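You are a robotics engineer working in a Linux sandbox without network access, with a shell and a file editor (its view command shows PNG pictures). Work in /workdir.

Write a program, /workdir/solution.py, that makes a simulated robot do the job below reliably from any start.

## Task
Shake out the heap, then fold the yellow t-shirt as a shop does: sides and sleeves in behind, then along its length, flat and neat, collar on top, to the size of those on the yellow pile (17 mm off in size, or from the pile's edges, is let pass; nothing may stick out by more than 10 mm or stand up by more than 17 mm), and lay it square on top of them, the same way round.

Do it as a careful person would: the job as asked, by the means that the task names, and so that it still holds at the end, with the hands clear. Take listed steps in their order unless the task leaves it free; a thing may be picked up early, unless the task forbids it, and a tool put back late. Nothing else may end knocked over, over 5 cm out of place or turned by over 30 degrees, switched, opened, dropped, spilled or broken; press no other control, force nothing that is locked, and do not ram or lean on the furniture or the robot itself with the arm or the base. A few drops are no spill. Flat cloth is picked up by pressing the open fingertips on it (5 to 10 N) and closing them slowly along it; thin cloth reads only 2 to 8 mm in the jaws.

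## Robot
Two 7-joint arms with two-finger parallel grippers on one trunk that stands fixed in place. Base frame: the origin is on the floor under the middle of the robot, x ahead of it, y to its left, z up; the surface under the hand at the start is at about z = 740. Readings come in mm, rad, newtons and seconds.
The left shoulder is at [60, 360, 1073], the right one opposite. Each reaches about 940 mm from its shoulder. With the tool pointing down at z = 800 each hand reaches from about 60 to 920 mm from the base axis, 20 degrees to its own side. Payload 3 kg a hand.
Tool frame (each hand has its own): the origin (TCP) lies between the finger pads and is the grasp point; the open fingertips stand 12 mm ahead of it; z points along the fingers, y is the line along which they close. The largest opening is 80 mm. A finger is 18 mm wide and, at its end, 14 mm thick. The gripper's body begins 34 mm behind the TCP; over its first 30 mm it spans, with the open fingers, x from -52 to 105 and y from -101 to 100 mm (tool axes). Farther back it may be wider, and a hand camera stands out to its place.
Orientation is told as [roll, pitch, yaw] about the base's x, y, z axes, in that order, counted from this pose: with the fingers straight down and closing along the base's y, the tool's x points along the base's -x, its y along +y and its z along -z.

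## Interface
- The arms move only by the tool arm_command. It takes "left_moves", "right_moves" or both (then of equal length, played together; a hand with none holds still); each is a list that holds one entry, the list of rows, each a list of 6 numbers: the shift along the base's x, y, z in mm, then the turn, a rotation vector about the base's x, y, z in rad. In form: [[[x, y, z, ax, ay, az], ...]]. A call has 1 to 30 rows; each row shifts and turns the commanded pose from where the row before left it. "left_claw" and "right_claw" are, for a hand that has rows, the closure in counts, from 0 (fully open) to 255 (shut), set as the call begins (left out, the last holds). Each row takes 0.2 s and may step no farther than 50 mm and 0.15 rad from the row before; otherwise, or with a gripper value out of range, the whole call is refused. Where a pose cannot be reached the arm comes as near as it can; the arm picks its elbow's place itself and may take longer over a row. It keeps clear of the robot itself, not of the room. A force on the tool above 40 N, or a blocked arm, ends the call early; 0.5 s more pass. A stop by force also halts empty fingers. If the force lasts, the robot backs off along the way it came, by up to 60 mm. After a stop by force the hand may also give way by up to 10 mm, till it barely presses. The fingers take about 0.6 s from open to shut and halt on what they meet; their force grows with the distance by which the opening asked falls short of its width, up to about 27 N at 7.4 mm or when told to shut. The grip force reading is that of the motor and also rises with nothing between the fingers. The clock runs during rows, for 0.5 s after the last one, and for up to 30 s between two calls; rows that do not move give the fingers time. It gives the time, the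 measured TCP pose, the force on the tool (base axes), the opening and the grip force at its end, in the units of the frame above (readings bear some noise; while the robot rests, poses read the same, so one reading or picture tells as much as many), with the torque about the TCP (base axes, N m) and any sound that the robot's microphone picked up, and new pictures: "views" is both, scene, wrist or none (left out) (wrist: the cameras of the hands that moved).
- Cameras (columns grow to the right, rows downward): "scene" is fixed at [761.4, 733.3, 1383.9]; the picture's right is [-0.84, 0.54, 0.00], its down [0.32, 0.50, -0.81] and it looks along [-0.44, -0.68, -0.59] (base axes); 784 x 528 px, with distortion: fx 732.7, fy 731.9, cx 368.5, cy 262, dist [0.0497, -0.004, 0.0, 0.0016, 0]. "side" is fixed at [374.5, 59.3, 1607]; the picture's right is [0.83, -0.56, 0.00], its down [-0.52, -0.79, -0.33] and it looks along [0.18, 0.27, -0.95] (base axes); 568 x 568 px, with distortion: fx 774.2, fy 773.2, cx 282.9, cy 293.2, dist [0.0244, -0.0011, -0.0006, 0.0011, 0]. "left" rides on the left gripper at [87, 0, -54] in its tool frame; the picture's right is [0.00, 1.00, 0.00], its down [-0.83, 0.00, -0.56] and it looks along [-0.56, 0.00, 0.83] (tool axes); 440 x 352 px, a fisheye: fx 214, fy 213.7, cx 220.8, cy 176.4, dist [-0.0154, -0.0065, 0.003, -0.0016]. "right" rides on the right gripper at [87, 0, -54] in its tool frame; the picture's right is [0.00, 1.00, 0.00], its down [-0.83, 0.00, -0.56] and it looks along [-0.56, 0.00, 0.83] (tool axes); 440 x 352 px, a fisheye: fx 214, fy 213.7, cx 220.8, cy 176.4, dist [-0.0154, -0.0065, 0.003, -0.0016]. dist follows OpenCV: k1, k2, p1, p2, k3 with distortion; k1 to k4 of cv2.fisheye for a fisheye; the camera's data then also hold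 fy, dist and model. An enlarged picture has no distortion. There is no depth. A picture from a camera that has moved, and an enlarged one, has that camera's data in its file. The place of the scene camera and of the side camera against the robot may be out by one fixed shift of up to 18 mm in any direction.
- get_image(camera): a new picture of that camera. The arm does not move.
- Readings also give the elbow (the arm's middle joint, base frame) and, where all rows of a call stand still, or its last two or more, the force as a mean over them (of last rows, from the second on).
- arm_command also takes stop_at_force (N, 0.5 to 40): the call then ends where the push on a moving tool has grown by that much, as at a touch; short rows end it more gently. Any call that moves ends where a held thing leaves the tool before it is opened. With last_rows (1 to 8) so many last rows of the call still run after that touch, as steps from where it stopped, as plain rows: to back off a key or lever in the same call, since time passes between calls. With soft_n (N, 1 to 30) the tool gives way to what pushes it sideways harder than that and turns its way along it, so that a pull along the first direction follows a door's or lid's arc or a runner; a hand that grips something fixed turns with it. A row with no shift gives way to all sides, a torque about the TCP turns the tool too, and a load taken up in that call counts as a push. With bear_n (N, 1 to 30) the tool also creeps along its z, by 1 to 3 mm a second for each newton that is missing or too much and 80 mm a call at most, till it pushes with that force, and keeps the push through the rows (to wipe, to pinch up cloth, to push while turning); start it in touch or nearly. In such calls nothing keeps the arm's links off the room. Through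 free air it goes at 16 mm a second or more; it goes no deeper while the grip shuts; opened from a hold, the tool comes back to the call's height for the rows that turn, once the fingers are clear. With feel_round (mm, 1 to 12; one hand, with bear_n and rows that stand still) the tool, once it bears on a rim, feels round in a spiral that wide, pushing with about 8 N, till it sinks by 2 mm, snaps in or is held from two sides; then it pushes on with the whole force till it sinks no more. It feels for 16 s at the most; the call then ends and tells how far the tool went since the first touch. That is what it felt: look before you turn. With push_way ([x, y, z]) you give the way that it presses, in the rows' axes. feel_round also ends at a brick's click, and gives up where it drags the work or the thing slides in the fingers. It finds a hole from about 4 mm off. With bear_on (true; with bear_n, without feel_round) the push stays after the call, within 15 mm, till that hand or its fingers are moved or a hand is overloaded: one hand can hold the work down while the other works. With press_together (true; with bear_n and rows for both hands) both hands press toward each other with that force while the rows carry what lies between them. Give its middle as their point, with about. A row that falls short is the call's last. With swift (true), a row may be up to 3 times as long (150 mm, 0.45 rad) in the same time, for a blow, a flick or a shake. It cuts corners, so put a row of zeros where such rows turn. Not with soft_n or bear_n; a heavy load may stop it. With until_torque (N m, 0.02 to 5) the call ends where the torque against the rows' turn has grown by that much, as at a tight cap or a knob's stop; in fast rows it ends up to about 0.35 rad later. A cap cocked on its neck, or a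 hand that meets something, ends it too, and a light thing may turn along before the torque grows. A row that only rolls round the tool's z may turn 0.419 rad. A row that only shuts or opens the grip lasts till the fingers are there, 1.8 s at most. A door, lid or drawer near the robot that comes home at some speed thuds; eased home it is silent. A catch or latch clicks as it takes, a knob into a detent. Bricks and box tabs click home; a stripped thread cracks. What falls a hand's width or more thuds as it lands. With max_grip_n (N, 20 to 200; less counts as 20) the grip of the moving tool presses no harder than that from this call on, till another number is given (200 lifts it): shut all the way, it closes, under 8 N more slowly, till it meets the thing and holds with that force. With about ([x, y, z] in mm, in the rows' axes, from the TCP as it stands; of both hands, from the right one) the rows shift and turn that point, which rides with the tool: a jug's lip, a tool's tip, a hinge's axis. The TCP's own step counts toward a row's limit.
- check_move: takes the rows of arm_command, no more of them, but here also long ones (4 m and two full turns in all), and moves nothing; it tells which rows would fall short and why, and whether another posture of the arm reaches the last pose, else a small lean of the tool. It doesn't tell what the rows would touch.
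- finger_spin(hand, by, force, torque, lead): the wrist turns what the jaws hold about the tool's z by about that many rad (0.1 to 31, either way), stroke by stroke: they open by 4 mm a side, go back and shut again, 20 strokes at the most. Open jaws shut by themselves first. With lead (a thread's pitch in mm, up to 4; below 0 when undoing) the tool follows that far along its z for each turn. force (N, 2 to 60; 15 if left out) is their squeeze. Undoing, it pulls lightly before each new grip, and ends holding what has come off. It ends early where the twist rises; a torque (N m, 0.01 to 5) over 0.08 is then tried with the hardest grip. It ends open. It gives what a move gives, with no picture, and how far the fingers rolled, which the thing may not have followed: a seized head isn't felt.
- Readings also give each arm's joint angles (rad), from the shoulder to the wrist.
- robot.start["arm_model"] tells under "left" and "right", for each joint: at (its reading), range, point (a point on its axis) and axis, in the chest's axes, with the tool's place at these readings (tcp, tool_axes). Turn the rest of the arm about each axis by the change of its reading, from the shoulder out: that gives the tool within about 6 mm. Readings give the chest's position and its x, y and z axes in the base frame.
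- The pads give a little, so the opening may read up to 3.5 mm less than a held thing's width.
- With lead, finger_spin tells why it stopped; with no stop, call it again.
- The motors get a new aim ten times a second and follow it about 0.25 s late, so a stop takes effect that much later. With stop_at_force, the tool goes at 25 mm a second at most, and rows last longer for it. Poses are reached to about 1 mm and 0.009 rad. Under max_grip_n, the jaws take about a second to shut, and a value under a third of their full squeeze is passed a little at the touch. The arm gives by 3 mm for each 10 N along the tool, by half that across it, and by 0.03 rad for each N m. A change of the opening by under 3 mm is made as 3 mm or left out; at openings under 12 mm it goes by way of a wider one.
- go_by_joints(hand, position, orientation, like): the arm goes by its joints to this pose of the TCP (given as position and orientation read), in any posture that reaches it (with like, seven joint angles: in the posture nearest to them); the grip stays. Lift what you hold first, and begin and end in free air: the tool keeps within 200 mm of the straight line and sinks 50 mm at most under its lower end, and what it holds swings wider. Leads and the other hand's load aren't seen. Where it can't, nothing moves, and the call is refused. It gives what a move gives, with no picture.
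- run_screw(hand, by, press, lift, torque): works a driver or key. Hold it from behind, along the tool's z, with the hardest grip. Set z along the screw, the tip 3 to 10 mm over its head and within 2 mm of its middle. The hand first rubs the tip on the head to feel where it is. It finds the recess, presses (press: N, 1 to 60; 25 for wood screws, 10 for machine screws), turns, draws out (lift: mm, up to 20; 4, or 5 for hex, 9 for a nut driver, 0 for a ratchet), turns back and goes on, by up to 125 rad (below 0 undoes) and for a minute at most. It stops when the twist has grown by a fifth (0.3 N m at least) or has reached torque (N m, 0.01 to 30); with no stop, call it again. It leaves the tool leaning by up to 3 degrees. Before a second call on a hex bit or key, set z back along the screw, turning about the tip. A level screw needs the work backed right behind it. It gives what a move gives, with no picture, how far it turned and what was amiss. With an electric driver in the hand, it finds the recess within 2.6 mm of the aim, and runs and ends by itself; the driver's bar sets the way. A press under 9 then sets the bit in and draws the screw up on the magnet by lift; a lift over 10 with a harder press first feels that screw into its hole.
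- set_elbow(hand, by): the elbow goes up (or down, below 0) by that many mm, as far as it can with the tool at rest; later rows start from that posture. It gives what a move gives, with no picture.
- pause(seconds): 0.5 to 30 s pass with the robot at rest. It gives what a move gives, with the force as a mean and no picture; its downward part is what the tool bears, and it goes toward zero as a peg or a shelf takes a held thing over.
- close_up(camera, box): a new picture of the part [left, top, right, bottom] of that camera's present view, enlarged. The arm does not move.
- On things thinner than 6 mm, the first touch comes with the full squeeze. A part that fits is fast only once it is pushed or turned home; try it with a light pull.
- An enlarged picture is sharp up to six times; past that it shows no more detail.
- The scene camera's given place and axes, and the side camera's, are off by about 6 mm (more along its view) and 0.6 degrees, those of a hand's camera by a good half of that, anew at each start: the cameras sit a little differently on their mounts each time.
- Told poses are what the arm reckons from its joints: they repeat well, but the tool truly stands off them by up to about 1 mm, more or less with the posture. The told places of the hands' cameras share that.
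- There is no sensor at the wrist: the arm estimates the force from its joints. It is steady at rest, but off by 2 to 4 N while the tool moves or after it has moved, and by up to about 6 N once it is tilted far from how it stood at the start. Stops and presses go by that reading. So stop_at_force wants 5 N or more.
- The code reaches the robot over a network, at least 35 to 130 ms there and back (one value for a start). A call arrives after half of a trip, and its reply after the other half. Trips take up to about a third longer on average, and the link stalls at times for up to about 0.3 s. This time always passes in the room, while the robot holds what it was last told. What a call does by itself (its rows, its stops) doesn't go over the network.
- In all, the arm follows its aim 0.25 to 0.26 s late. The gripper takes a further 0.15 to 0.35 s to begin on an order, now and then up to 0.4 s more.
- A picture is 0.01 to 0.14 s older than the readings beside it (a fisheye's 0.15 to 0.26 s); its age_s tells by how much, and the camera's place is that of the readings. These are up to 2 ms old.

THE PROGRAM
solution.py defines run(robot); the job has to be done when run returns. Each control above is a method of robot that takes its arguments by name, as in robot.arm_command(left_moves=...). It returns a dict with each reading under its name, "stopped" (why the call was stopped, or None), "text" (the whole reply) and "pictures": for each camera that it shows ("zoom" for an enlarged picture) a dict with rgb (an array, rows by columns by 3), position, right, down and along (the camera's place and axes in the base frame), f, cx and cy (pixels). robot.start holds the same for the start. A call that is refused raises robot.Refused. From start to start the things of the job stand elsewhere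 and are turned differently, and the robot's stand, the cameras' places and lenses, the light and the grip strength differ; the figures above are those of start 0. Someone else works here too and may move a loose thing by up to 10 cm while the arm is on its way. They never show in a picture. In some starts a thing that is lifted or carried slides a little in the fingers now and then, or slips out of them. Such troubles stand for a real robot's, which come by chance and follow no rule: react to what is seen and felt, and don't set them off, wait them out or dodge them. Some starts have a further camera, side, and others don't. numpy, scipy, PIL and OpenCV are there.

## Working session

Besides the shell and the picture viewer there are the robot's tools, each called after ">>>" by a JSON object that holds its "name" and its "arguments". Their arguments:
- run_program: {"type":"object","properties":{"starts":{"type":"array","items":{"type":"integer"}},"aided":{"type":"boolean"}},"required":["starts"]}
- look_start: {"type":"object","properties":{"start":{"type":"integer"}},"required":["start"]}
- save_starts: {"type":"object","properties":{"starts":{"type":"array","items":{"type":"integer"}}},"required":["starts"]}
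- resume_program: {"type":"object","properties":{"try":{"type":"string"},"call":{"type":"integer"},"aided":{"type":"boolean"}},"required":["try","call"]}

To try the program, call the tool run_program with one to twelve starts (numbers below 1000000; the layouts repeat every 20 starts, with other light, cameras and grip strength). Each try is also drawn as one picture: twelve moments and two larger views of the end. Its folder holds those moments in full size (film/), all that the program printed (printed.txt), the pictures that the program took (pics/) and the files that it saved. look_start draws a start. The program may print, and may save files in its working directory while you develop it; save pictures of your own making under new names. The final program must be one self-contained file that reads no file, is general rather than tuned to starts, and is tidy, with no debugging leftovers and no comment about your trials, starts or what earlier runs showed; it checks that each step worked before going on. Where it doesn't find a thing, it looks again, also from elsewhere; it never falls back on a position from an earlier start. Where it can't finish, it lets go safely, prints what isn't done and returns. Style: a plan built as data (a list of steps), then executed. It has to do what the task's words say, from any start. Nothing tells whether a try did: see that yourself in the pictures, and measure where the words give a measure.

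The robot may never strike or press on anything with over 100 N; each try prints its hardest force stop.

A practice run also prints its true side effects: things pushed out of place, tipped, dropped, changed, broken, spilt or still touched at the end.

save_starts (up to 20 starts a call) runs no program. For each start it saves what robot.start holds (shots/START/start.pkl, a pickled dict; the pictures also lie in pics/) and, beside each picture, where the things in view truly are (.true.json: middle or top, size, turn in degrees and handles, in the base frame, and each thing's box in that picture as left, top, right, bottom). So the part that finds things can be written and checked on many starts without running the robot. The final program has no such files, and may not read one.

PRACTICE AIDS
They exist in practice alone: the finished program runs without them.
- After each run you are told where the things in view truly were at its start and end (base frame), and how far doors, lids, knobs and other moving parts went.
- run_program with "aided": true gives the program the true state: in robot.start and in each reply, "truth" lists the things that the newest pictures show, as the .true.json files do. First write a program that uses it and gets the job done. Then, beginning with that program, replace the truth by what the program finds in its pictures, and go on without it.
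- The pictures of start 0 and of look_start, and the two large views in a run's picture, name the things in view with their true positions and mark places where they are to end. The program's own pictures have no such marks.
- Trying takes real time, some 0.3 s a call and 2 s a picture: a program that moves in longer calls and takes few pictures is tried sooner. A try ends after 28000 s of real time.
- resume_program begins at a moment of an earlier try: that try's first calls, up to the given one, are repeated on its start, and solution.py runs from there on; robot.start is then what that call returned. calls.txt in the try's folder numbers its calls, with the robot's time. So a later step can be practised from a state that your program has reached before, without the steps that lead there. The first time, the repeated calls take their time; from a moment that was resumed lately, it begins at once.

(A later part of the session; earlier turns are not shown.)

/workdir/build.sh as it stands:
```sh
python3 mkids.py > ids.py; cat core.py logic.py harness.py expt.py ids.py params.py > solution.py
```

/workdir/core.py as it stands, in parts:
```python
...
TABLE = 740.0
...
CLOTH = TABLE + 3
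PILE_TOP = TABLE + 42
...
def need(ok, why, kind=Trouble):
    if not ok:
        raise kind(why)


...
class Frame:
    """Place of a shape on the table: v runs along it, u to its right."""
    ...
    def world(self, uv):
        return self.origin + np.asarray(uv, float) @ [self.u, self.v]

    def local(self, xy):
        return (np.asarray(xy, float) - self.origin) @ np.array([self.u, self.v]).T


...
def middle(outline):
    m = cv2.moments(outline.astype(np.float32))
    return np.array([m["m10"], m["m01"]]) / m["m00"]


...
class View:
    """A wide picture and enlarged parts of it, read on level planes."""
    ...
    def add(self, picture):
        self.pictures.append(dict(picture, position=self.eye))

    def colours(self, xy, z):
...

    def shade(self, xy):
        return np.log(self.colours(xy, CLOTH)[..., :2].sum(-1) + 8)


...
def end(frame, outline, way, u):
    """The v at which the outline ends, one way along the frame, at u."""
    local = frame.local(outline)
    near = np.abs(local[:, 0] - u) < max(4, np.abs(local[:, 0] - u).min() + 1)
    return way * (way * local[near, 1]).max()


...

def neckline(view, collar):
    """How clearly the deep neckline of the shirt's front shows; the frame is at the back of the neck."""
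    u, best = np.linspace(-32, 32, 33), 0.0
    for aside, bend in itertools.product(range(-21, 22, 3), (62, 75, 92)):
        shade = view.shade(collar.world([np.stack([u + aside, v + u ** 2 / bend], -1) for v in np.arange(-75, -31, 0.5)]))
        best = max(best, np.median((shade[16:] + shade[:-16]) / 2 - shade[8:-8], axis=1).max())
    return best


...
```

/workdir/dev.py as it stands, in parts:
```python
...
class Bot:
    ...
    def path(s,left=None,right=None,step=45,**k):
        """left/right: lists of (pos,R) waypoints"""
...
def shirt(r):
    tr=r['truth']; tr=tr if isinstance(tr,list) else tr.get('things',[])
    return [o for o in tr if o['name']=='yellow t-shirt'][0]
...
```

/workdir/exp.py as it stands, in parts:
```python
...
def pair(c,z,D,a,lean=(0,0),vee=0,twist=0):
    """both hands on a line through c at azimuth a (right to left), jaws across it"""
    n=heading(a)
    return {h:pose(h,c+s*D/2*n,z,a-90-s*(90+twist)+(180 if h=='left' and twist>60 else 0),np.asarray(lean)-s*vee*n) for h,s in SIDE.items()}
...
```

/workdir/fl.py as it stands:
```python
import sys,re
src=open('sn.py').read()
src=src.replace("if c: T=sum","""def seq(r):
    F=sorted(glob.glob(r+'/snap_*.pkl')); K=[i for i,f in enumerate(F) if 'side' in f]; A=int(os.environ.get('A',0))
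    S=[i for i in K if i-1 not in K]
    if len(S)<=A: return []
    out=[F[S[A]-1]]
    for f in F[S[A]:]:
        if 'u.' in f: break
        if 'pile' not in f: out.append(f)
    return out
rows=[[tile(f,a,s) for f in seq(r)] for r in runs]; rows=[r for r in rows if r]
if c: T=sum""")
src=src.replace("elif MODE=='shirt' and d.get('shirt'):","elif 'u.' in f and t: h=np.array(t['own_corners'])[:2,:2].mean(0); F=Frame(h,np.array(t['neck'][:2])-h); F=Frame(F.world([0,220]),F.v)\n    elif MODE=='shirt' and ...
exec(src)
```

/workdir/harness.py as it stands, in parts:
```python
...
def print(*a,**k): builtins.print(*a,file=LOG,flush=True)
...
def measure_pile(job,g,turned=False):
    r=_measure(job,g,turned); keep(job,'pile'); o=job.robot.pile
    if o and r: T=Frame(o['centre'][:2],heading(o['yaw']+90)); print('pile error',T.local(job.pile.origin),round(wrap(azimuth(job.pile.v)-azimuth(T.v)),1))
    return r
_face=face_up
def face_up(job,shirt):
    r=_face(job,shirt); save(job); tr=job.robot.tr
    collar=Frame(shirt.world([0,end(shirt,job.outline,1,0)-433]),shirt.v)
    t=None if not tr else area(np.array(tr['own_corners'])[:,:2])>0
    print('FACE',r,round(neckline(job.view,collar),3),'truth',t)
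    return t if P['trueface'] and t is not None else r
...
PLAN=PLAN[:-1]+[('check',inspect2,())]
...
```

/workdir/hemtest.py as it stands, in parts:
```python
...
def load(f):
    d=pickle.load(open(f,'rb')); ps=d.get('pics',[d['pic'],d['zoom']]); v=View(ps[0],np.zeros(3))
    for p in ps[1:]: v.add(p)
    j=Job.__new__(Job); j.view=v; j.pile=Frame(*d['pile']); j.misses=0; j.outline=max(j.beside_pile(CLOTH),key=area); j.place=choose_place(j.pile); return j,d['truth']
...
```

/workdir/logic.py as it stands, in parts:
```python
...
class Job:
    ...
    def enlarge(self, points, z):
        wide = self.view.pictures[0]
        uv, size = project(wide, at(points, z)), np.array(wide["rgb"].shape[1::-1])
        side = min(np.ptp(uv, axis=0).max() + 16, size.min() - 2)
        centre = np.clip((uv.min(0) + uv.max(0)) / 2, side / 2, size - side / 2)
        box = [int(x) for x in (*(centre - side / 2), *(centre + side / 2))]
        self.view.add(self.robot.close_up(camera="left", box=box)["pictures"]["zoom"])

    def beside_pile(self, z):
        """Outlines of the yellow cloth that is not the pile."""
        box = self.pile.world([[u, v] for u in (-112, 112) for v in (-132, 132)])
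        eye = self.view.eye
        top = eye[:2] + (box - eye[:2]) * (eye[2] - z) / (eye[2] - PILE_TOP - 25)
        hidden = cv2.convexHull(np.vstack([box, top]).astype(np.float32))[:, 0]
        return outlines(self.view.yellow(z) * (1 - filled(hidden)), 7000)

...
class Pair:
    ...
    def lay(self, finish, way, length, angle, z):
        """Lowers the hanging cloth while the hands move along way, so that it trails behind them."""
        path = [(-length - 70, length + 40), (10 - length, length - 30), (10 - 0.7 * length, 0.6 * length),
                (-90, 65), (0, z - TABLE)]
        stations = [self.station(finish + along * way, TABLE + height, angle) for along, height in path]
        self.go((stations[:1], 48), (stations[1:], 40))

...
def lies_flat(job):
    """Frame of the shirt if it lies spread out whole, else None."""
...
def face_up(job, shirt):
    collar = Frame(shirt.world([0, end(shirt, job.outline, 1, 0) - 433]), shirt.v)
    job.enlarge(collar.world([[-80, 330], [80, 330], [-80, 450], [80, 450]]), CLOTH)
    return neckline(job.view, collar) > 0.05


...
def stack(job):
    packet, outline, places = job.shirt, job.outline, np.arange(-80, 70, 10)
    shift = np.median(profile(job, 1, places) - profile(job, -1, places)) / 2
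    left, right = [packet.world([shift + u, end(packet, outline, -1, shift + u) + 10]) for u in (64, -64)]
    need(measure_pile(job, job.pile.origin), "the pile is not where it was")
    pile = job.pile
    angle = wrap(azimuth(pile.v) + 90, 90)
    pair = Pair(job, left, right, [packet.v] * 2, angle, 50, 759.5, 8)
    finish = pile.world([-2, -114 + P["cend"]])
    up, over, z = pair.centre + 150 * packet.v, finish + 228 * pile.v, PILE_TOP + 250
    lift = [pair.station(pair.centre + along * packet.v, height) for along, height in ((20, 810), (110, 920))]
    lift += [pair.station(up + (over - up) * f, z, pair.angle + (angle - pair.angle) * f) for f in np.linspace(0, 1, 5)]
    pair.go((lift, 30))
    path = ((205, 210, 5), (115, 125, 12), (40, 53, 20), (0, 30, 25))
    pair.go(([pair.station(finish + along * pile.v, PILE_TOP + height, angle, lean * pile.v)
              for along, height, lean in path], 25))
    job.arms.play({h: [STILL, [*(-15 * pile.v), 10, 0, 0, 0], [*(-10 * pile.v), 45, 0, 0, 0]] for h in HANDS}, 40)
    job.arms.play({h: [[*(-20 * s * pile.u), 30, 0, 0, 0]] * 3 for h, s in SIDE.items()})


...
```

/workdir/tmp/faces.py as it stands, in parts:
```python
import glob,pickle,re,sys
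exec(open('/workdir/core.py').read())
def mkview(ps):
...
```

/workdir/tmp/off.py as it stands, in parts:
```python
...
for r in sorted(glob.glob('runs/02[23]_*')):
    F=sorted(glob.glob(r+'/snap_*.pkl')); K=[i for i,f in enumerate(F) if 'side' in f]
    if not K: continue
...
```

```bash
cd /workdir && for s in 107 109 110 115 119 100; do echo == $s; grep -E "SNAP.*(packet|end)|mount" runs/027_start$s/log.txt | head -3; done; sed -n '150,200p' runs/027_start115/calls.txt | cut -c1-110 | head -50; ls old; python3 - <<'E'
import pickle
d=pickle.load(open('/workdir/runs/027_start115/snap_17end.pkl','rb')); print(d['truth']); print(d['all'])
E
```

```text
== 107
mount [ 1.9 -0.1 -0. ]
SNAP 14 packet call 138 wall 1639 {'lies_open': 0.25, 'top_z': 786.0}
SNAP 16 end call 169 wall 1929 {'lies_open': 0.28, 'top_z': 818.0}
== 109
mount [-0.9  2.9  0.8]
SNAP 17 packet call 179 wall 2220 {'lies_open': 0.26, 'top_z': 792.0}
SNAP 19 end call 210 wall 2877 {'lies_open': 0.29, 'top_z': 816.0}
== 110
mount [-3.4 -0.6 -0.3]
SNAP 15 packet call 157 wall 1840 {'lies_open': 0.26, 'top_z': 796.0}
SNAP 17 end call 188 wall 2399 {'lies_open': 0.28, 'top_z': 822.0}
== 115
mount [ 4.9 -1.4 -0.6]
SNAP 15 packet call 158 wall 2011 {'lies_open': 0.27, 'top_z': 793.0}
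SNAP 17 end call 189 wall 2663 {'lies_open': 0.31, 'top_z': 817.0}
== 119
mount [-1.3 -2.5 -0.8]
SNAP 14 packet call 138 wall 1668 {'lies_open': 0.28, 'top_z': 788.0}
SNAP 16 end call 169 wall 1946 {'lies_open': 0.31, 'top_z': 813.0}
== 100
mount [0.5 5.4 2.4]
SNAP 12 packet call 113 wall 1333 {'lies_open': 0.25, 'top_z': 798.0}
SNAP 14 end call 144 wall 1835 {'lies_open': 0.29, 'top_z': 817.0}
150 342.6 s arm_command
151 344.9 s arm_command
152 346.2 s arm_command
153 349.5 s go_by_joints
154 353.8 s go_by_joints
155 353.8 s get_image
156 354.0 s close_up
157 356.8 s go_by_joints
158 356.8 s get_image
159 356.9 s close_up
160 360.8 s go_by_joints
161 364.3 s go_by_joints
162 366.1 s arm_command
163 368.0 s arm_command
164 375.6 s arm_command
165 377.0 s arm_command
166 380.9 s arm_command
167 383.2 s arm_command
168 384.5 s arm_command
169 386.5 s go_by_joints
170 389.6 s go_by_joints
171 391.4 s arm_command
172 392.1 s arm_command
173 393.7 s arm_command
174 394.8 s arm_command
175 396.4 s arm_command
176 397.1 s arm_command
177 398.7 s arm_command
178 399.6 s arm_command
179 401.2 s arm_command
180 402.1 s arm_command
181 403.7 s arm_command
182 404.5 s arm_command
183 406.5 s arm_command
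184 410.0 s go_by_joints
185 413.7 s go_by_joints
186 413.7 s get_image
187 413.8 s close_up
188 414.6 s arm_command
189 415.4 s arm_command
190 418.1 s go_by_joints
191 418.1 s get_image
192 420.3 s go_by_joints
193 420.4 s get_image
194 422.9 s go_by_joints
195 424.7 s arm_command
196 430.2 s arm_command
197 434.4 s arm_command
198 436.5 s arm_command
199 440.2 s arm_command
core.py
core_018.py
core_022.py
core_024.py
core_025.py
exp.py
expt_024.py
harness.py
logic_018.py
logic_022.py
logic_024.py
logic_025.py
{'name': 'yellow t-shirt', 'centre': [683.0, -16.0, 794.0], 'corners': [[569.0, 55.0, 791.0], [605.0, -125.0, 798.0], [821.0, -72.0, 776.0], [768.0, 98.0, 782.0]], 'top_z': 817.0, 'own_corners': [[726.0, 89.0, 790.0], [768.0, -71.0, 783.0], [710.0, -31.0, 787.0], [737.0, 23.0, 804.0]], 'lies_open': 0.31, 'neck': [806.0, -4.0, 777.0]}
[{'name': 'yellow t-shirt', 'centre': [683.0, -16.0, 794.0], 'corners': [[569.0, 55.0, 791.0], [605.0, -125.0, 798.0], [821.0, -72.0, 776.0], [768.0, 98.0, 782.0]], 'top_z': 817.0, 'own_corners': [[726.0, 89.0, 790.0], [768.0, -71.0, 783.0], [710.0, -31.0, 787.0], [737.0, 23.0, 804.0]], 'lies_open': 0.31, 'neck': [806.0, -4.0, 777.0]}, {'name': 'folded yellow t-shirt', 'centre': [687.0, -15.0, 771.0], 'size': [189.0, 229.0, 21.0], 'yaw': -78.0, 'tilt': 0, 'foot_top_z': [761.0, 782.0]}, {'name': 'folded yellow t-shirt', 'centre': [698.0, -3.0, 750.0], 'size': [189.0, 229.0, 21.0], 'yaw': -81.0, 'tilt': 0, 'foot_top_z': [738.0, 762.0]}]
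```

```bash
cd /workdir && awk '/SNAP 15 packet/{f=1} f{print} /SNAP 17 end/{exit}' runs/027_start115/log.txt | cut -c1-170
```

```text
SNAP 15 packet call 158 wall 2011 {'lies_open': 0.27, 'top_z': 793.0}
packet in strip frame [-101.1  208.8] [ 95.2 433.6] crease 193 collar 434
packet 196 225 [96. 94. 92. 91. 90. 88. 86. 83.] [100.  98.  95.  91.  86.  85.  86.  86.]
pile? [692.7 -12.2] 11.7 0.99
SNAP 16 pile call 161 wall 2016 {'lies_open': 0.27, 'top_z': 793.0}
pile error [-1.6  6.2] -0.3
 [164 28s] t=366.1  |l [572 459 762] F[-3  0  8] o50.2 |r [498 355 763] F[1 0 2] o50.2
 [165 59s] t=368.0  |l [572 459 762] F[-2  0  7] o6.8 |r [498 355 764] F[2 1 3] o7.2
 [166 175s] t=375.6  |l [ 761  146 1030] F[-3 -1  0] o6.5 |r [ 774   19 1030] F[ 2  1 -1] o6.8
 [167 27s] t=377.0  |l [ 811   81 1030] F[-2  0  0] o6.5 |r [ 838  -46 1029] F[1 2 0] o6.5
 [168 109s] t=380.9  |l [588  33 812] F[0 0 1] o6.5 |r [614 -91 813] F[1 1 0] o6.5
 [169 41s] t=383.2  |l [564  28 867] F[-2  0 -1] o39.1 |r [590 -97 868] F[2 1 2] o39.5
 [170 1s] t=384.5  |l [552  87 957] F[ 1  0 -1] o39.1 |r [ 602 -156  958] F[1 0 0] o39.5
 [173 17s] t=391.4  |r [620 -66 806] F[1 0 4] o55.5
 [174 13s] t=392.1  |r [619 -67 847] F[1 2 0] o55.5
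 [175 16s] t=393.7  |r [605   9 806] F[1 1 2] o55.5
 [176 17s] t=394.8  |r [605   8 847] F[2 1 0] o55.5
 [177 14s] t=396.4  |r [661  20 806] F[2 0 4] o55.5
 [178 14s] t=397.1  |r [660  19 846] F[2 1 0] o55.5
 [179 17s] t=398.7  |r [677 -54 807] F[2 1 2] o55.5
 [180 13s] t=399.6  |r [675 -54 848] F[1 0 2] o55.5
 [181 16s] t=401.2  |r [731 -43 806] F[1 2 4] o55.5
 [182 15s] t=402.1  |r [729 -43 847] F[1 2 0] o55.5
 [183 12s] t=403.7  |r [714  31 806] F[1 0 3] o55.5
 [184 12s] t=404.5  |r [713  30 845] F[1 1 1] o55.5
 [185 5s] t=406.5  |l [ 450  450 1050] F[-1 -2  0] o79.4 |r [714  31 882] F[0 1 1] o79.4
final [-112.1 -117.4] [102.3 114.1] sides [101.  96.]
SNAP 17 end call 189 wall 2663 {'lies_open': 0.31, 'top_z': 817.0}
```

```bash
cd /workdir && python3 - <<'E'
s=open('logic.py').read()
s=s.replace('''    collar = Frame(shirt.world([0, end(shirt, job.outline, 1, 0) - 433]), shirt.v)
    job.enlarge(collar.world([[-80, 330], [80, 330], [-80, 450], [80, 450]]), CLOTH)
    return neckline(job.view, collar) > 0.05
''','''    collar = collar_of(shirt, job.outline)
    job.enlarge(collar.world([[-80, -103], [80, -103], [-80, 17], [80, 17]]), CLOTH)
    return neckline(job.view, collar, CLOTH) > 0.075
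''')
s=s.replace('''def face_up(job''','''def collar_of(frame, outline):
    return Frame(frame.world([0, end(frame, outline, 1, 0)]), frame.v)


def face_up(job''')
s=s.replace('''    up, over, z = pair.centre + 150 * packet.v, finish + 228 * pile.v, PILE_TOP + 250''','''    up, over, z = pair.centre + 150 * packet.v, finish + P["over"] * pile.v, PILE_TOP + 250''')
s=s.replace('''    path = ((205, 210, 5), (115, 125, 12), (40, 53, 20), (0, 30, 25))
''','''    path = P["path"]
''')
s=s.replace('''    need(measure_pile(job, job.pile.origin), "the pile is not where it was")''','''    need(P.get('exp') or measure_pile(job, job.pile.origin), "the pile is not where it was")''')
open('logic.py','w').write(s)
s=open('core.py').read()
s=s.replace('''def shade(self, xy):
        return np.log(self.colours(xy, CLOTH)''','''def shade(self, xy, z=CLOTH):
        return np.log(self.colours(xy, z)''')
s=s.replace('def neckline(view, collar):','def neckline(view, collar, z):')
s=s.replace('''        shade = view.shade(collar.world([np.stack([u + aside, v + u ** 2 / bend], -1) for v in np.arange(-75, -31, 0.5)]))
''','''        arcs = [np.stack([u + aside, v + u ** 2 / bend], -1) for v in np.arange(-75, -31, 0.5)]
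        shade = view.shade(collar.world(arcs), z)
''')
open('core.py','w').write(s)
s=open('harness.py').read()
s=s.replace('''    collar=Frame(shirt.world([0,end(shirt,job.outline,1,0)-433]),shirt.v)
''','''    collar=collar_of(shirt,job.outline)
''').replace('neckline(job.view,collar)','neckline(job.view,collar,CLOTH)')
open('harness.py','w').write(s)
E
cat > mkstates.py <<'E'
# mkstates.py RUNDIR:snapkind ... -> states.py entries keyed by robot time
import re,sys,glob,pickle,os
ST=pickle.load(open('states.pkl','rb')) if os.path.exists('states.pkl') else {}
for arg in sys.argv[1:]:
    run,k=arg.split(':'); k=int(k); d='runs/'+run; L=open(d+'/log.txt').read().split('\n')
    i=[n for n,l in enumerate(L) if l.startswith(f'SNAP {k} ')][0]; n=int(L[i].split()[4])
    C=[l.split() for l in open(d+'/calls.txt') if l[0].isdigit()]
    for l in L[i:]:
        m=re.match(r' \[(\d+) \d+s\] t=([\d.]+)  \|',l)
        if m: break
    off=int(m[1])-[int(c[0]) for c in C if abs(float(c[1])-float(m[2]))<.06 and c[3]=='arm_command'][0]
    call=n-off; c=[c for c in C if int(c[0])==call][0]
    mount=[float(x) for x in re.search(r'mount \[(.*)\]','\n'.join(L))[1].split()]
    ST[float(c[1])]=dict(run=run,k=k,mount=mount); print(run,k,c)
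pickle.dump(ST,open('states.pkl','wb'))
E
python3 mkstates.py 027_start115:16 027_start107:15 027_start109:18 027_start110:16 027_start119:15 027_start100:13
cat > expt.py <<'E'
import glob,json,fcntl
def load(job,run,k):
    d=pickle.load(open(glob.glob(f'/workdir/runs/{run}/snap_{k:02d}*.pkl')[0],'rb'))
    job.view=View(d['pics'][0],np.zeros(3)); [job.view.add(p) for p in d['pics'][1:]]
    job.pile=Frame(*d['pile']); job.shirt=d['shirt'] and Frame(*d['shirt']); return d
def experiment(job):
    ST=pickle.load(open('/workdir/states.pkl','rb')); t=min(ST,key=lambda t:abs(t-job.robot.start['t'])); st=ST[t]
    f=f"/workdir/tmp/count_{P['exp']}_{t}"; n=len(open(f).read()) if os.path.exists(f) else 0; open(f,'a').write('x')
    V=EXPS[n%len(EXPS)]; P.update(V); print('EXP',st['run'],st['k'],V); job.mount=np.array(st['mount'])
    run,k=st['run'],st['k']; kind=glob.glob(f'/workdir/runs/{run}/snap_{k:02d}*.pkl')[0].split('snap_')[1][2:-4]
    if kind=='pile':
        load(job,run,k-1); job.outline=max(job.beside_pile(TABLE+12),key=area); job.shirt=Frame(middle(job.outline),job.shirt.v); v=job.view
        job.pile=Frame(*pickle.load(open(f'/workdir/runs/{run}/snap_{k:02d}pile.pkl','rb'))['pile']); steps=PLAN[7:]
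    elif kind=='u':
        load(job,run,k); job.outline=max(job.beside_pile(CLOTH),key=area); job.shirt=lies_flat(job); steps=PLAN[2:]
    elif kind=='side':
        load(job,run,k); job.outline=max(job.beside_pile(CLOTH),key=area); steps=PLAN[6:]
    elif kind=='end':
        load(job,run,k); steps=PLAN[P['first']:]
    for w,step,a in steps:
        if step.__name__ in P.get('skip',()): continue
        try: step(job,*a)
        except Trouble as e: print('Could not',w,e); break
E
cat > params.py <<'E'
# lay: du,dv,slant,opening,creep,more
LA=(13,15,0,42,14,22); LD=(16,16,45,46,10,16)
P=dict(moves=30,attempts=3,wall=4500,trueface=False,lay=LA,hv=38,hhalf=73,hrise=-15,shalf=(101,95),srise=5,wider=6,len=241,ld=(11,15),cend=21,
  over=228,path=((205,210,5),(115,125,12),(40,53,20),(0,30,25)),exp='a')
VARIANTS={}
EXPS=[dict(over=262,path=((245,205,5),(160,120,12),(75,55,20),(0,30,25)))]
E
sh build.sh
```

```text
027_start115 16 ['159', '356.9', 's', 'close_up']
027_start107 15 ['141', '289.6', 's', 'close_up']
027_start109 18 ['181', '400.8', 's', 'close_up']
027_start110 16 ['159', '338.5', 's', 'close_up']
027_start119 15 ['141', '295.9', 's', 'close_up']
027_start100 13 ['116', '248.6', 's', 'close_up']
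```

>>> {"name": "resume_program", "arguments": {"try": "027_start115", "call": 159, "aided": true}}

```text
start 115: the program ran to its end; ended at 370 s after 4 calls; force stops 0; side effects: child tee is still touched; picture: runs/028_start115/film.png
truly, at the start (base frame, mm): yellow t-shirt middle [584.0, 286.0, 768.0], its own corners (two of the hem, then the upper outer ends) [[569.0, 350.0, 742.0], [507.0, 282.0, 742.0], [498.0, 242.0, 741.0], [634.0, 364.0, 741.0]], the middle of its top edge [614.0, 188.0, 742.0], 20% lying open; folded yellow t-shirt middle [687.0, -15.0, 771.0], turned -78.0 degrees; folded yellow t-shirt middle [698.0, -3.0, 750.0], turned -81.0 degrees
truly, at the end (base frame, mm): yellow t-shirt middle [489.0, 406.0, 756.0], its own corners (two of the hem, then the upper outer ends) [[401.0, 382.0, 779.0], [455.0, 377.0, 741.0], [463.0, 438.0, 741.0], [619.0, 434.0, 756.0]], the middle of its top edge [492.0, 442.0, 747.0], 26% lying open; folded yellow t-shirt middle [698.0, -3.0, 750.0], turned -81.0 degrees; folded yellow t-shirt middle [687.0, -15.0, 771.0], turned -78.0 degrees
```

>>> {"name": "resume_program", "arguments": {"try": "027_start107", "call": 141, "aided": true}}

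```text
start 107: the program ran to its end; ended at 346 s after 28 calls; force stops 0; side effects: none; picture: runs/029_start107/film.png
truly, at the start (base frame, mm): yellow t-shirt middle [575.0, 272.0, 768.0], its own corners (two of the hem, then the upper outer ends) [[513.0, 249.0, 742.0], [589.0, 197.0, 742.0], [629.0, 193.0, 741.0], [490.0, 312.0, 741.0]], the middle of its top edge [667.0, 315.0, 742.0], 20% lying open; folded yellow t-shirt middle [689.0, -18.0, 771.0], turned -100.0 degrees; folded yellow t-shirt middle [699.0, -21.0, 750.0], turned -103.0 degrees
truly, at the end (base frame, mm): yellow t-shirt middle [689.0, -11.0, 793.0], its own corners (two of the hem, then the upper outer ends) [[788.0, 77.0, 771.0], [769.0, -62.0, 787.0], [700.0, -3.0, 786.0], [734.0, 53.0, 792.0]], the middle of its top edge [807.0, -40.0, 777.0], 29% lying open; folded yellow t-shirt middle [689.0, -18.0, 771.0], turned -100.0 degrees; folded yellow t-shirt middle [699.0, -21.0, 750.0], turned -103.0 degrees
```

>>> {"name": "resume_program", "arguments": {"try": "027_start119", "call": 141, "aided": true}}

```text
start 119: the program ran to its end; ended at 354 s after 28 calls; force stops 0; side effects: none; picture: runs/030_start119/film.png
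truly, at the start (base frame, mm): yellow t-shirt middle [594.0, 269.0, 768.0], its own corners (two of the hem, then the upper outer ends) [[654.0, 242.0, 742.0], [638.0, 333.0, 742.0], [612.0, 364.0, 741.0], [626.0, 182.0, 741.0]], the middle of its top edge [499.0, 305.0, 742.0], 20% lying open; folded yellow t-shirt middle [593.0, -8.0, 771.0], turned -74.0 degrees; folded yellow t-shirt middle [603.0, 4.0, 750.0], turned -76.0 degrees
truly, at the end (base frame, mm): yellow t-shirt middle [586.0, -14.0, 794.0], its own corners (two of the hem, then the upper outer ends) [[642.0, 106.0, 786.0], [685.0, -65.0, 787.0], [605.0, 18.0, 790.0], [600.0, 35.0, 797.0]], the middle of its top edge [705.0, 13.0, 783.0], 30% lying open; folded yellow t-shirt middle [593.0, -8.0, 771.0], turned -74.0 degrees; folded yellow t-shirt middle [603.0, 4.0, 750.0], turned -76.0 degrees
```

```bash
cd /workdir; ls runs | tail -4; for r in $(ls runs | tail -3); do grep -E "EXP|final|TRUE END|Could|Trace|Error|clock" runs/$r/log.txt; done
```

```text
027_start119
028_start115
029_start107
030_start119
clock 1798429070.5764616
EXP 027_start115 16 {'over': 262, 'path': ((245, 205, 5), (160, 120, 12), (75, 55, 20), (0, 30, 25))}
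Could not lay it on the pile, collar on top the fingers closed on nothing
clock 1798429139.9974568
clock 1798430802.6313796
EXP 027_start107 15 {'over': 262, 'path': ((245, 205, 5), (160, 120, 12), (75, 55, 20), (0, 30, 25))}
final [-115.8 -114.5] [ 93.1 114.7] sides [ 87. 106.]
TRUE END corners [[68.0, -99.0], [89.0, 115.0], [-86.0, 109.0], [-89.0, -97.0]] neck [  1.2 120. ] top 815.0 mid z 793.0
Could not check it is not square on the pile
clock 1798431159.841149
clock 1798432268.9095688
EXP 027_start119 15 {'over': 262, 'path': ((245, 205, 5), (160, 120, 12), (75, 55, 20), (0, 30, 25))}
final [-106.8 -118.3] [104.2 113.2] sides [98. 98.]
TRUE END corners [[-77.0, -108.0], [85.0, -107.0], [97.0, 101.0], [-76.0, 107.0]] neck [ 10.7 113.4] top 815.0 mid z 794.0
Could not check it is not square on the pile
clock 1798432504.755378
```

```bash
cd /workdir && cat ends.py; ls runs/029_start107 runs/029_start107/film runs/029_start107/pics | head -50
```

```text
import cv2,glob,numpy as np,sys
T=[]
for r in sorted(glob.glob(f'runs/{sys.argv[1]}_*'),key=lambda r:(len(r),r)):
    if not glob.glob(r+'/snap_*end.pkl') and len(sys.argv)<3: continue
    f=sorted(glob.glob(r+'/film/*.png'))[-1]; im=cv2.imread(f); b,g,rr=np.moveaxis(im.astype(float),-1,0)
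    m=((rr-b)>.36*(rr+b))&(rr>g)&(rr>50); n,l,st,c=cv2.connectedComponentsWithStats(m.astype('u1'))
    if n<2: continue
    k=1+np.argmax(st[1:,4]); x,y=c[k]; z=2.0
    t=cv2.warpAffine(im,np.array([[z,0,225-z*x],[0,z,150-z*y]]),(450,300),flags=cv2.INTER_CUBIC); cv2.putText(t,r[9:],(5,20),0,.6,(255,255,255),1); T.append(t)
T+=[T[0]*0]*(-len(T)%4)
cv2.imwrite('tmp/m.png',np.vstack([np.hstack(T[i:i+4]) for i in range(0,len(T),4)])); print(len(T))
runs/029_start107:
calls.txt
film
film.png
log.txt
pics
printed.txt
snap_01end.pkl
solution.py

runs/029_start107/film:
00_0s.png
01_19s.png
02_49s.png
03_71s.png
04_91s.png
05_115s.png
06_145s.png
07_171s.png
08_205s.png
09_241s.png
10_308s.png
11_346s.png

runs/029_start107/pics:
174_zoom.json
174_zoom.png
204_left.json
204_left.png
205_zoom.json
205_zoom.png
```

```bash
cd /workdir && python3 - <<'E'
import cv2,glob,numpy as np
T=[]
for r in ['027_start100','027_start103','027_start105','027_start106','027_start107','027_start113','027_start116','027_start117','029_start107','030_start119']:
    r='runs/'+r
    f=sorted(glob.glob(r+'/film/*.png'))[-1]; im=cv2.imread(f); b,g,rr=np.moveaxis(im.astype(float),-1,0)
    m=((rr-b)>.36*(rr+b))&(rr>g)&(rr>50); n,l,st,c=cv2.connectedComponentsWithStats(m.astype('u1'))
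    k=1+np.argmax(st[1:,4]); x,y=c[k]; z=2.2
    t=cv2.warpAffine(im,np.array([[z,0,225-z*x],[0,z,150-z*y]]),(450,300),flags=cv2.INTER_CUBIC); cv2.putText(t,r[5:],(5,20),0,.6,(255,255,255),1); T.append(t)
T+=[T[0]*0]*(-len(T)%4)
cv2.imwrite('tmp/m.png',np.vstack([np.hstack(T[i:i+4]) for i in range(0,len(T),4)])); print(im.shape)
E
O=tmp/m2.png M=shirt python3 sn.py '0[23][90]' 3 0.6 'end' all 0 280 0 280
```

```text
(400, 640, 3)
(467, 934, 3)
```

View /workdir/tmp/m.png

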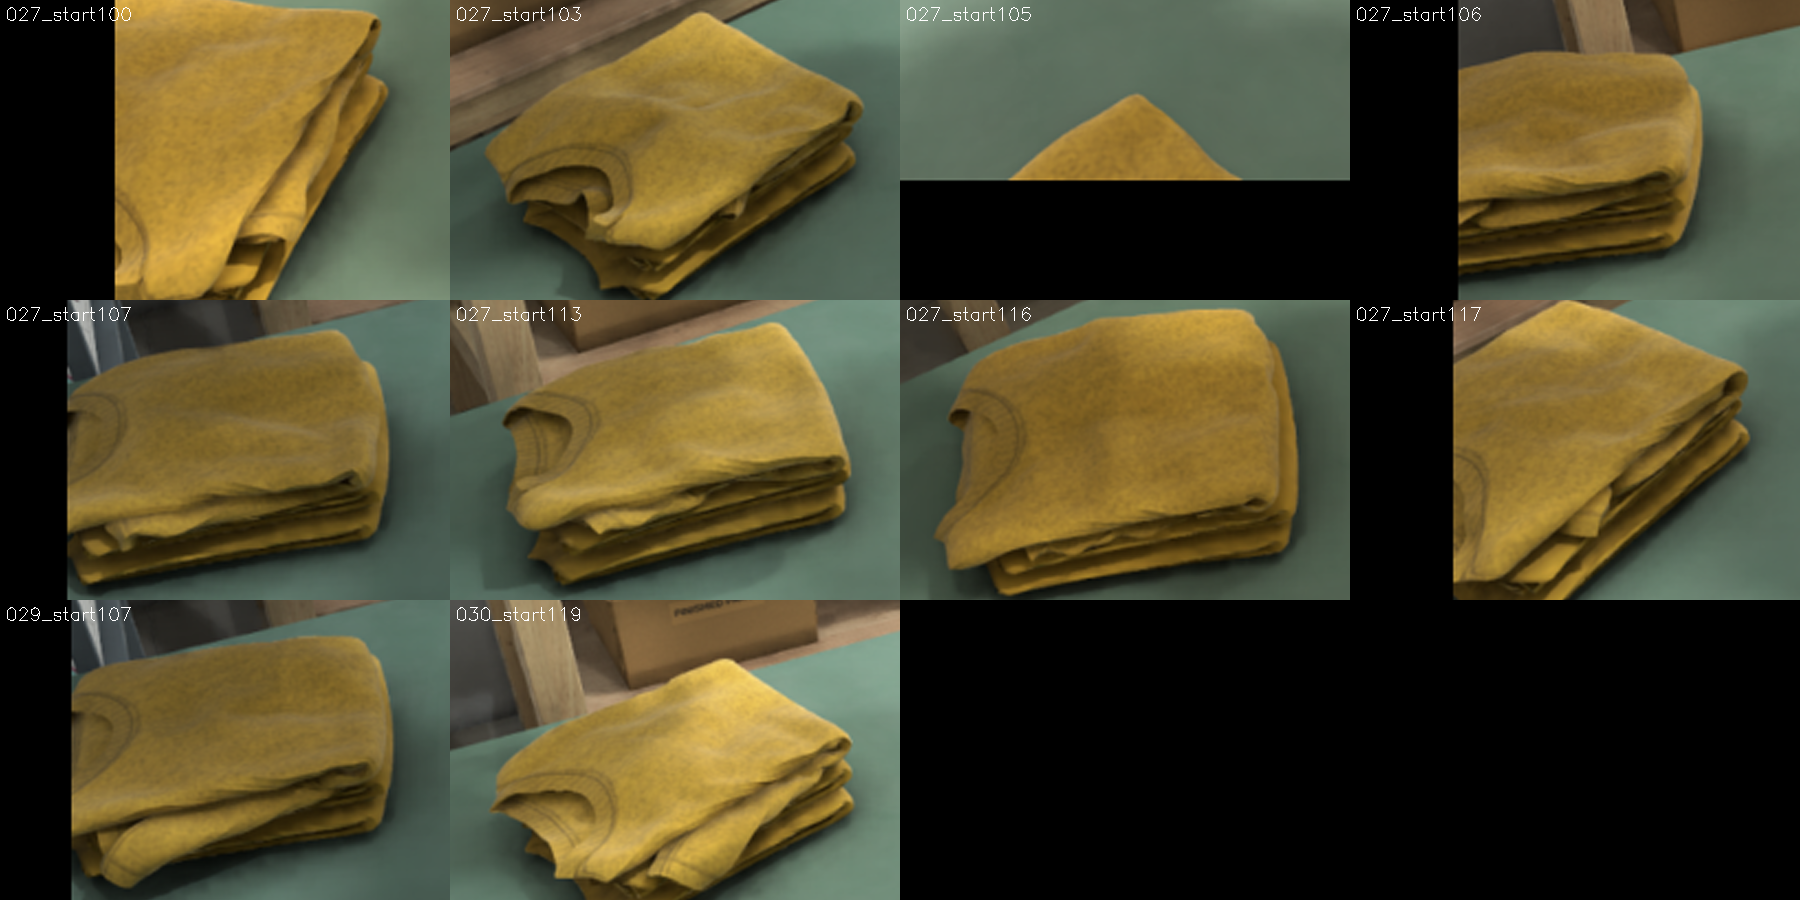

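View /workdir/tmp/m2.png

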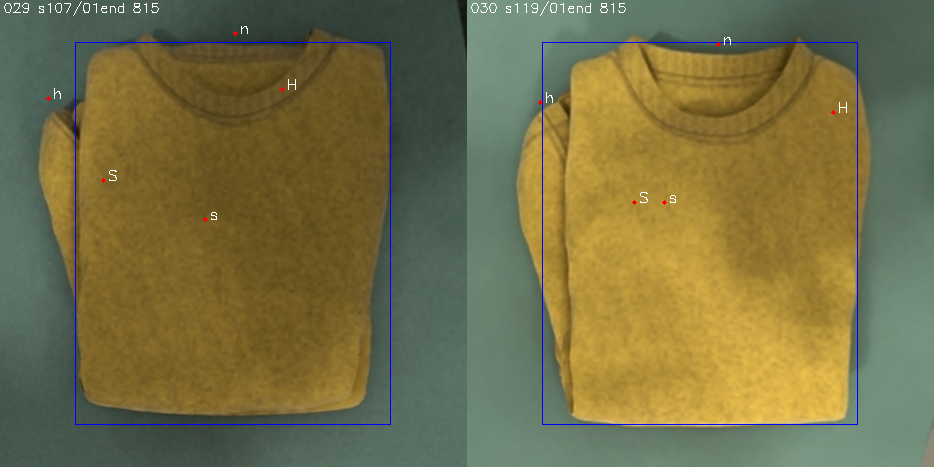

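```bash
cd /workdir && cat > tmp/corn.py <<'E'
import glob,pickle,re,sys
exec(open('/workdir/core.py').read())
for r in sorted(glob.glob(f'/workdir/runs/{sys.argv[1]}_*'),key=lambda r:(len(r),r)):
    L=open(r+'/log.txt').read(); fs=sorted(glob.glob(r+'/snap_*.pkl')); lay=re.search('layout.*',L)[0]
    for i,f in enumerate(fs):
        if 'packet' in f:
            a,b=[pickle.load(open(x,'rb')) for x in (fs[i-1],f)]; F=Frame(*a['shirt']); s=''
            for d in (a,b): s+=' %-46s'%str(F.local(np.array(d['truth']['own_corners'])[:,:2]).round().astype(int).tolist()).replace(' ','')
            if i+2<len(fs) and 'end' in fs[i+2]:
                d=pickle.load(open(fs[i+2],'rb')); s+=' '+str(Frame(*d['pile']).local(np.array(d['truth']['own_corners'])[:,:2]).round().astype(int).tolist()).replace(' ','')
            print(r[-3:],s,lay[10:])
E
python3 tmp/corn.py 027; for s in 103 106 107 113 116 100 117; do grep -E "^prof" runs/027_start$s/log.txt | sed -n 4p | cut -c1-110; done
```

```text
100  [[54,-2],[-29,17],[-26,308],[49,294]]          [[59,396],[-29,421],[-26,311],[48,295]]        [[-75,69],[49,62],[33,-2],[-42,-3]]  {'srise': -10}
103  [[30,21],[-19,23],[-23,290],[9,315]]           [[0,422],[-42,415],[-26,296],[11,317]]         [[-61,65],[48,66],[23,10],[-16,16]]  {'hhalf': 73}
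105  [[-12,22],[32,4],[47,311],[-11,299]]           [[-5,438],[49,440],[44,315],[-16,316]]         [[73,84],[-51,59],[-45,-1],[14,13]]  {'srise': -10}
106  [[18,33],[-33,15],[-13,282],[49,328]]          [[3,408],[-58,404],[-12,290],[49,330]]         [[-46,50],[73,54],[21,-12],[-33,27]]  {'hhalf': 73}
107  [[65,-3],[6,3],[5,264],[62,313]]               [[47,424],[-9,420],[5,267],[65,316]]           [[-91,72],[27,70],[-18,7],[-72,21]]  {'srise': -10, 'hhalf': 73}
107  [[31,-3],[-31,-2],[48,294],[9,336]]            [[50,401],[-17,427],[51,300],[9,337]]          [[-75,70],[65,66],[-25,7],[7,49]]  {'srise': -10, 'hhalf': 73}
109  [[28,20],[-22,25],[-12,317],[-1,307]]          [[26,424],[-27,425],[-11,330],[0,308]]         [[-33,80],[79,69],[11,20],[7,1]]  {}
109  [[29,26],[-21,15],[37,317],[58,315]]           [[16,417],[-32,435],[41,331],[59,320]]          {}
110  [[21,15],[-46,12],[9,283],[-2,324]]            [[10,413],[-49,392],[10,290],[-4,327]]         [[-37,70],[17,53],[-16,-7],[23,27]]  {}
113  [[68,-2],[-15,-5],[21,283],[35,301]]           [[47,436],[-42,430],[31,297],[34,305]]         [[-71,80],[71,60],[-25,-25],[-24,6]]  {'srise': -10, 'hhalf': 73}
115  [[60,3],[-29,9],[-9,292],[38,347]]             [[56,392],[-35,399],[-8,296],[38,346]]         [[-92,53],[73,62],[22,13],[-25,51]]  {'srise': -10}
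115  [[74,-3],[-43,-13],[-34,288],[33,307]]         [[60,389],[-57,394],[-33,292],[33,308]]         {'srise': -10}
116  [[47,13],[-1,24],[-38,287],[60,333]]           [[60,411],[-16,414],[-40,289],[60,335]]        [[-64,73],[33,45],[60,-4],[-41,43]]  {'hhalf': 73}
117  [[17,16],[-34,11],[3,297],[55,317]]            [[10,411],[-26,431],[8,304],[55,318]]          [[-36,68],[91,47],[-9,-4],[-50,13]]  {}
119  [[31,10],[-42,11],[18,303],[58,292]]           [[87,409],[-30,419],[32,309],[59,294]]         [[-98,70],[77,35],[-14,17],[-37,15]]  {}
prof [84 86 87 89 91 92 93 90 88 88 85] [ 72  77  84  87  91  94  97  98 102 103 101] moved [  2.7   0.1  -1.4
prof [72 76 80 83 86 88 88 87 90 92 93] [77 78 82 80 84 87 85 83 83 82 80] moved [  6.7   0.1  -2.1 430. ] 1.0
prof [76 83 89 92 92 92 90 88 86 84 81] [74 76 79 81 80 79 77 75 75 80 80] moved [ 14.   -7.5  -7.3 422. ] 1.0
prof [83 84 87 92 93 93 92 90 89 87 85] [93 94 96 96 95 94 93 92 90 86 81] moved [ 17.9  -6.1  -9.5 423. ] 0.9
prof [72 69 69 73 82 84 83 85 86 87 88] [83 84 81 80 78 87 89 88 88 88 86] moved [  3.9   0.   -1.2 430. ] 0.9
prof [72 71 78 84 85 86 86 86 86 86 87] [77 77 82 86 89 91 91 89 87 83 79] moved [ -1.   -0.2   0.7 429.8] 1.0
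prof [65 71 78 80 82 83 84 85 88 90 89] [86 88 92 93 92 92 93 92 92 90 88] moved [  3.5   0.2  -1.5 430.2] 0.9
```

```bash
cd /workdir && M=shirt python3 fl.py 027 0 1.9 side 103,106,107,113,119 0 480 0 480
```

```text
(1265, 1771, 3)
```

View /workdir/tmp/m.png

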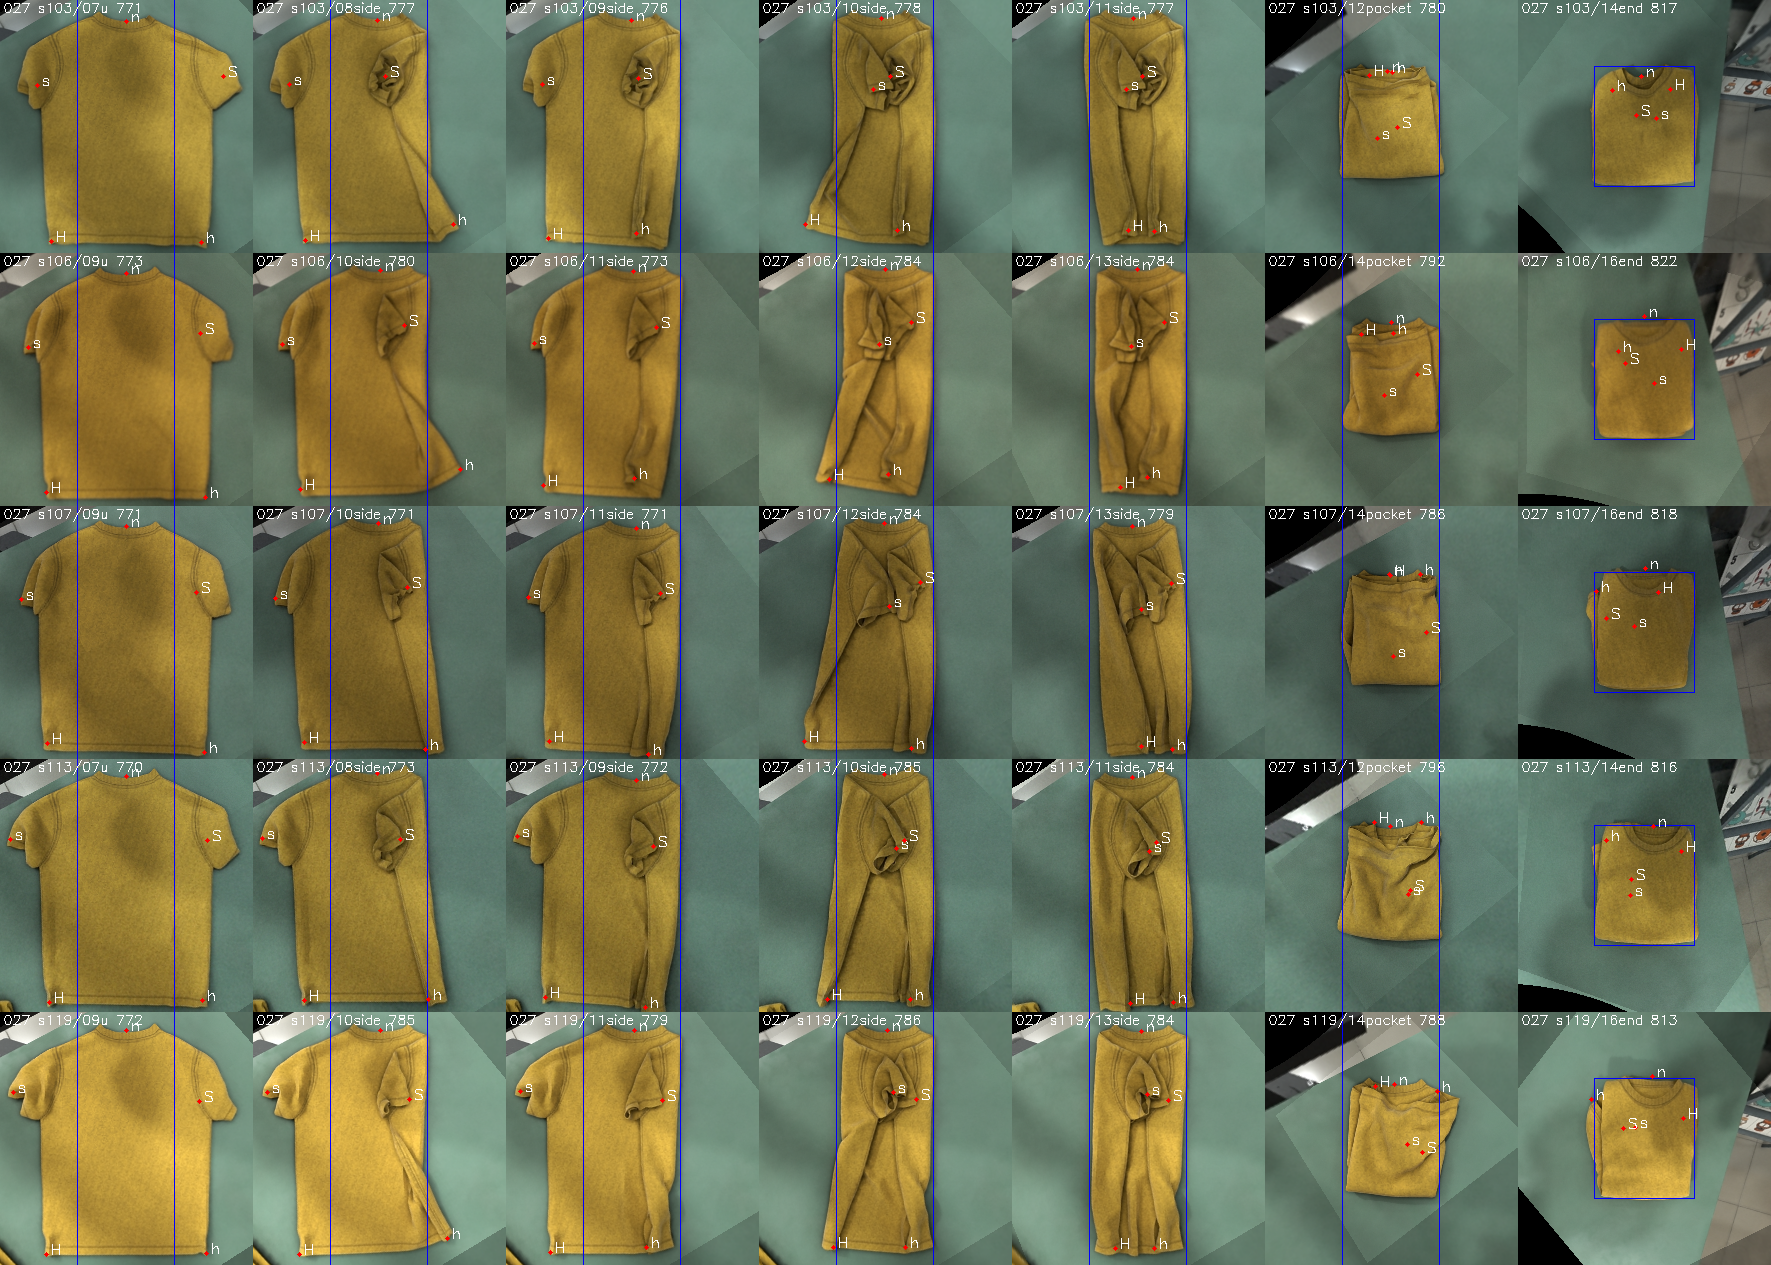

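```bash
cd /workdir && ls *.py tmp/*.py | tr '\n' ' '; ls runs/*/st_* | head -30 | tr '\n' ' '; ls shots | tr '\n' ' '; for f in st.py hm.py stereo.py; do [ -f $f ] && cat $f; done
```

```text
core.py dev.py ends.py exp.py exp12.py expt.py fl.py harness.py hemtest.py ids.py kin.py last2.py lib0.py logic.py mkids.py mkstates.py mock.py mont.py params.py params_023.py prof.py sl.py sn.py snaps.py solution.py stv.py t1.py t2.py t3.py tmp/cache.py tmp/cache2.py tmp/corn.py tmp/cuff.py tmp/det.py tmp/faces.py tmp/faces2.py tmp/off.py tmp/piles.py tmp/pol.py tmp/ps.py tmp/ridge.py tmp/show.py tmp/t1.py tmp/t2.py tmp/trans.py tmp/v.py wp.py runs/022_start0/st_12strip.pkl runs/022_start0/st_13strippat.pkl runs/022_start0/st_18end.pkl runs/022_start0/st_20end.pkl runs/022_start13/st_12strip.pkl runs/022_start13/st_16end.pkl runs/022_start13/st_18end.pkl runs/022_start14/st_12strip.pkl runs/022_start14/st_13strippat.pkl runs/022_start14/st_18end.pkl runs/022_start14/st_20end.pkl runs/022_start16/st_14strip.pkl runs/022_start16/st_18end.pkl runs/022_start16/st_20end.pkl runs/022_start18/st_12strip.pkl runs/022_start18/st_13strippat.pkl runs/022_start18/st_18end.pkl runs/022_start18/st_20end.pkl runs/022_start2/st_12strip.pkl 0 1 10 100 103 105 106 107 109 11 110 113 115 116 117 119 12 13 14 15 16 17 18 19 2 3 4 5 6 7 8 9 
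```

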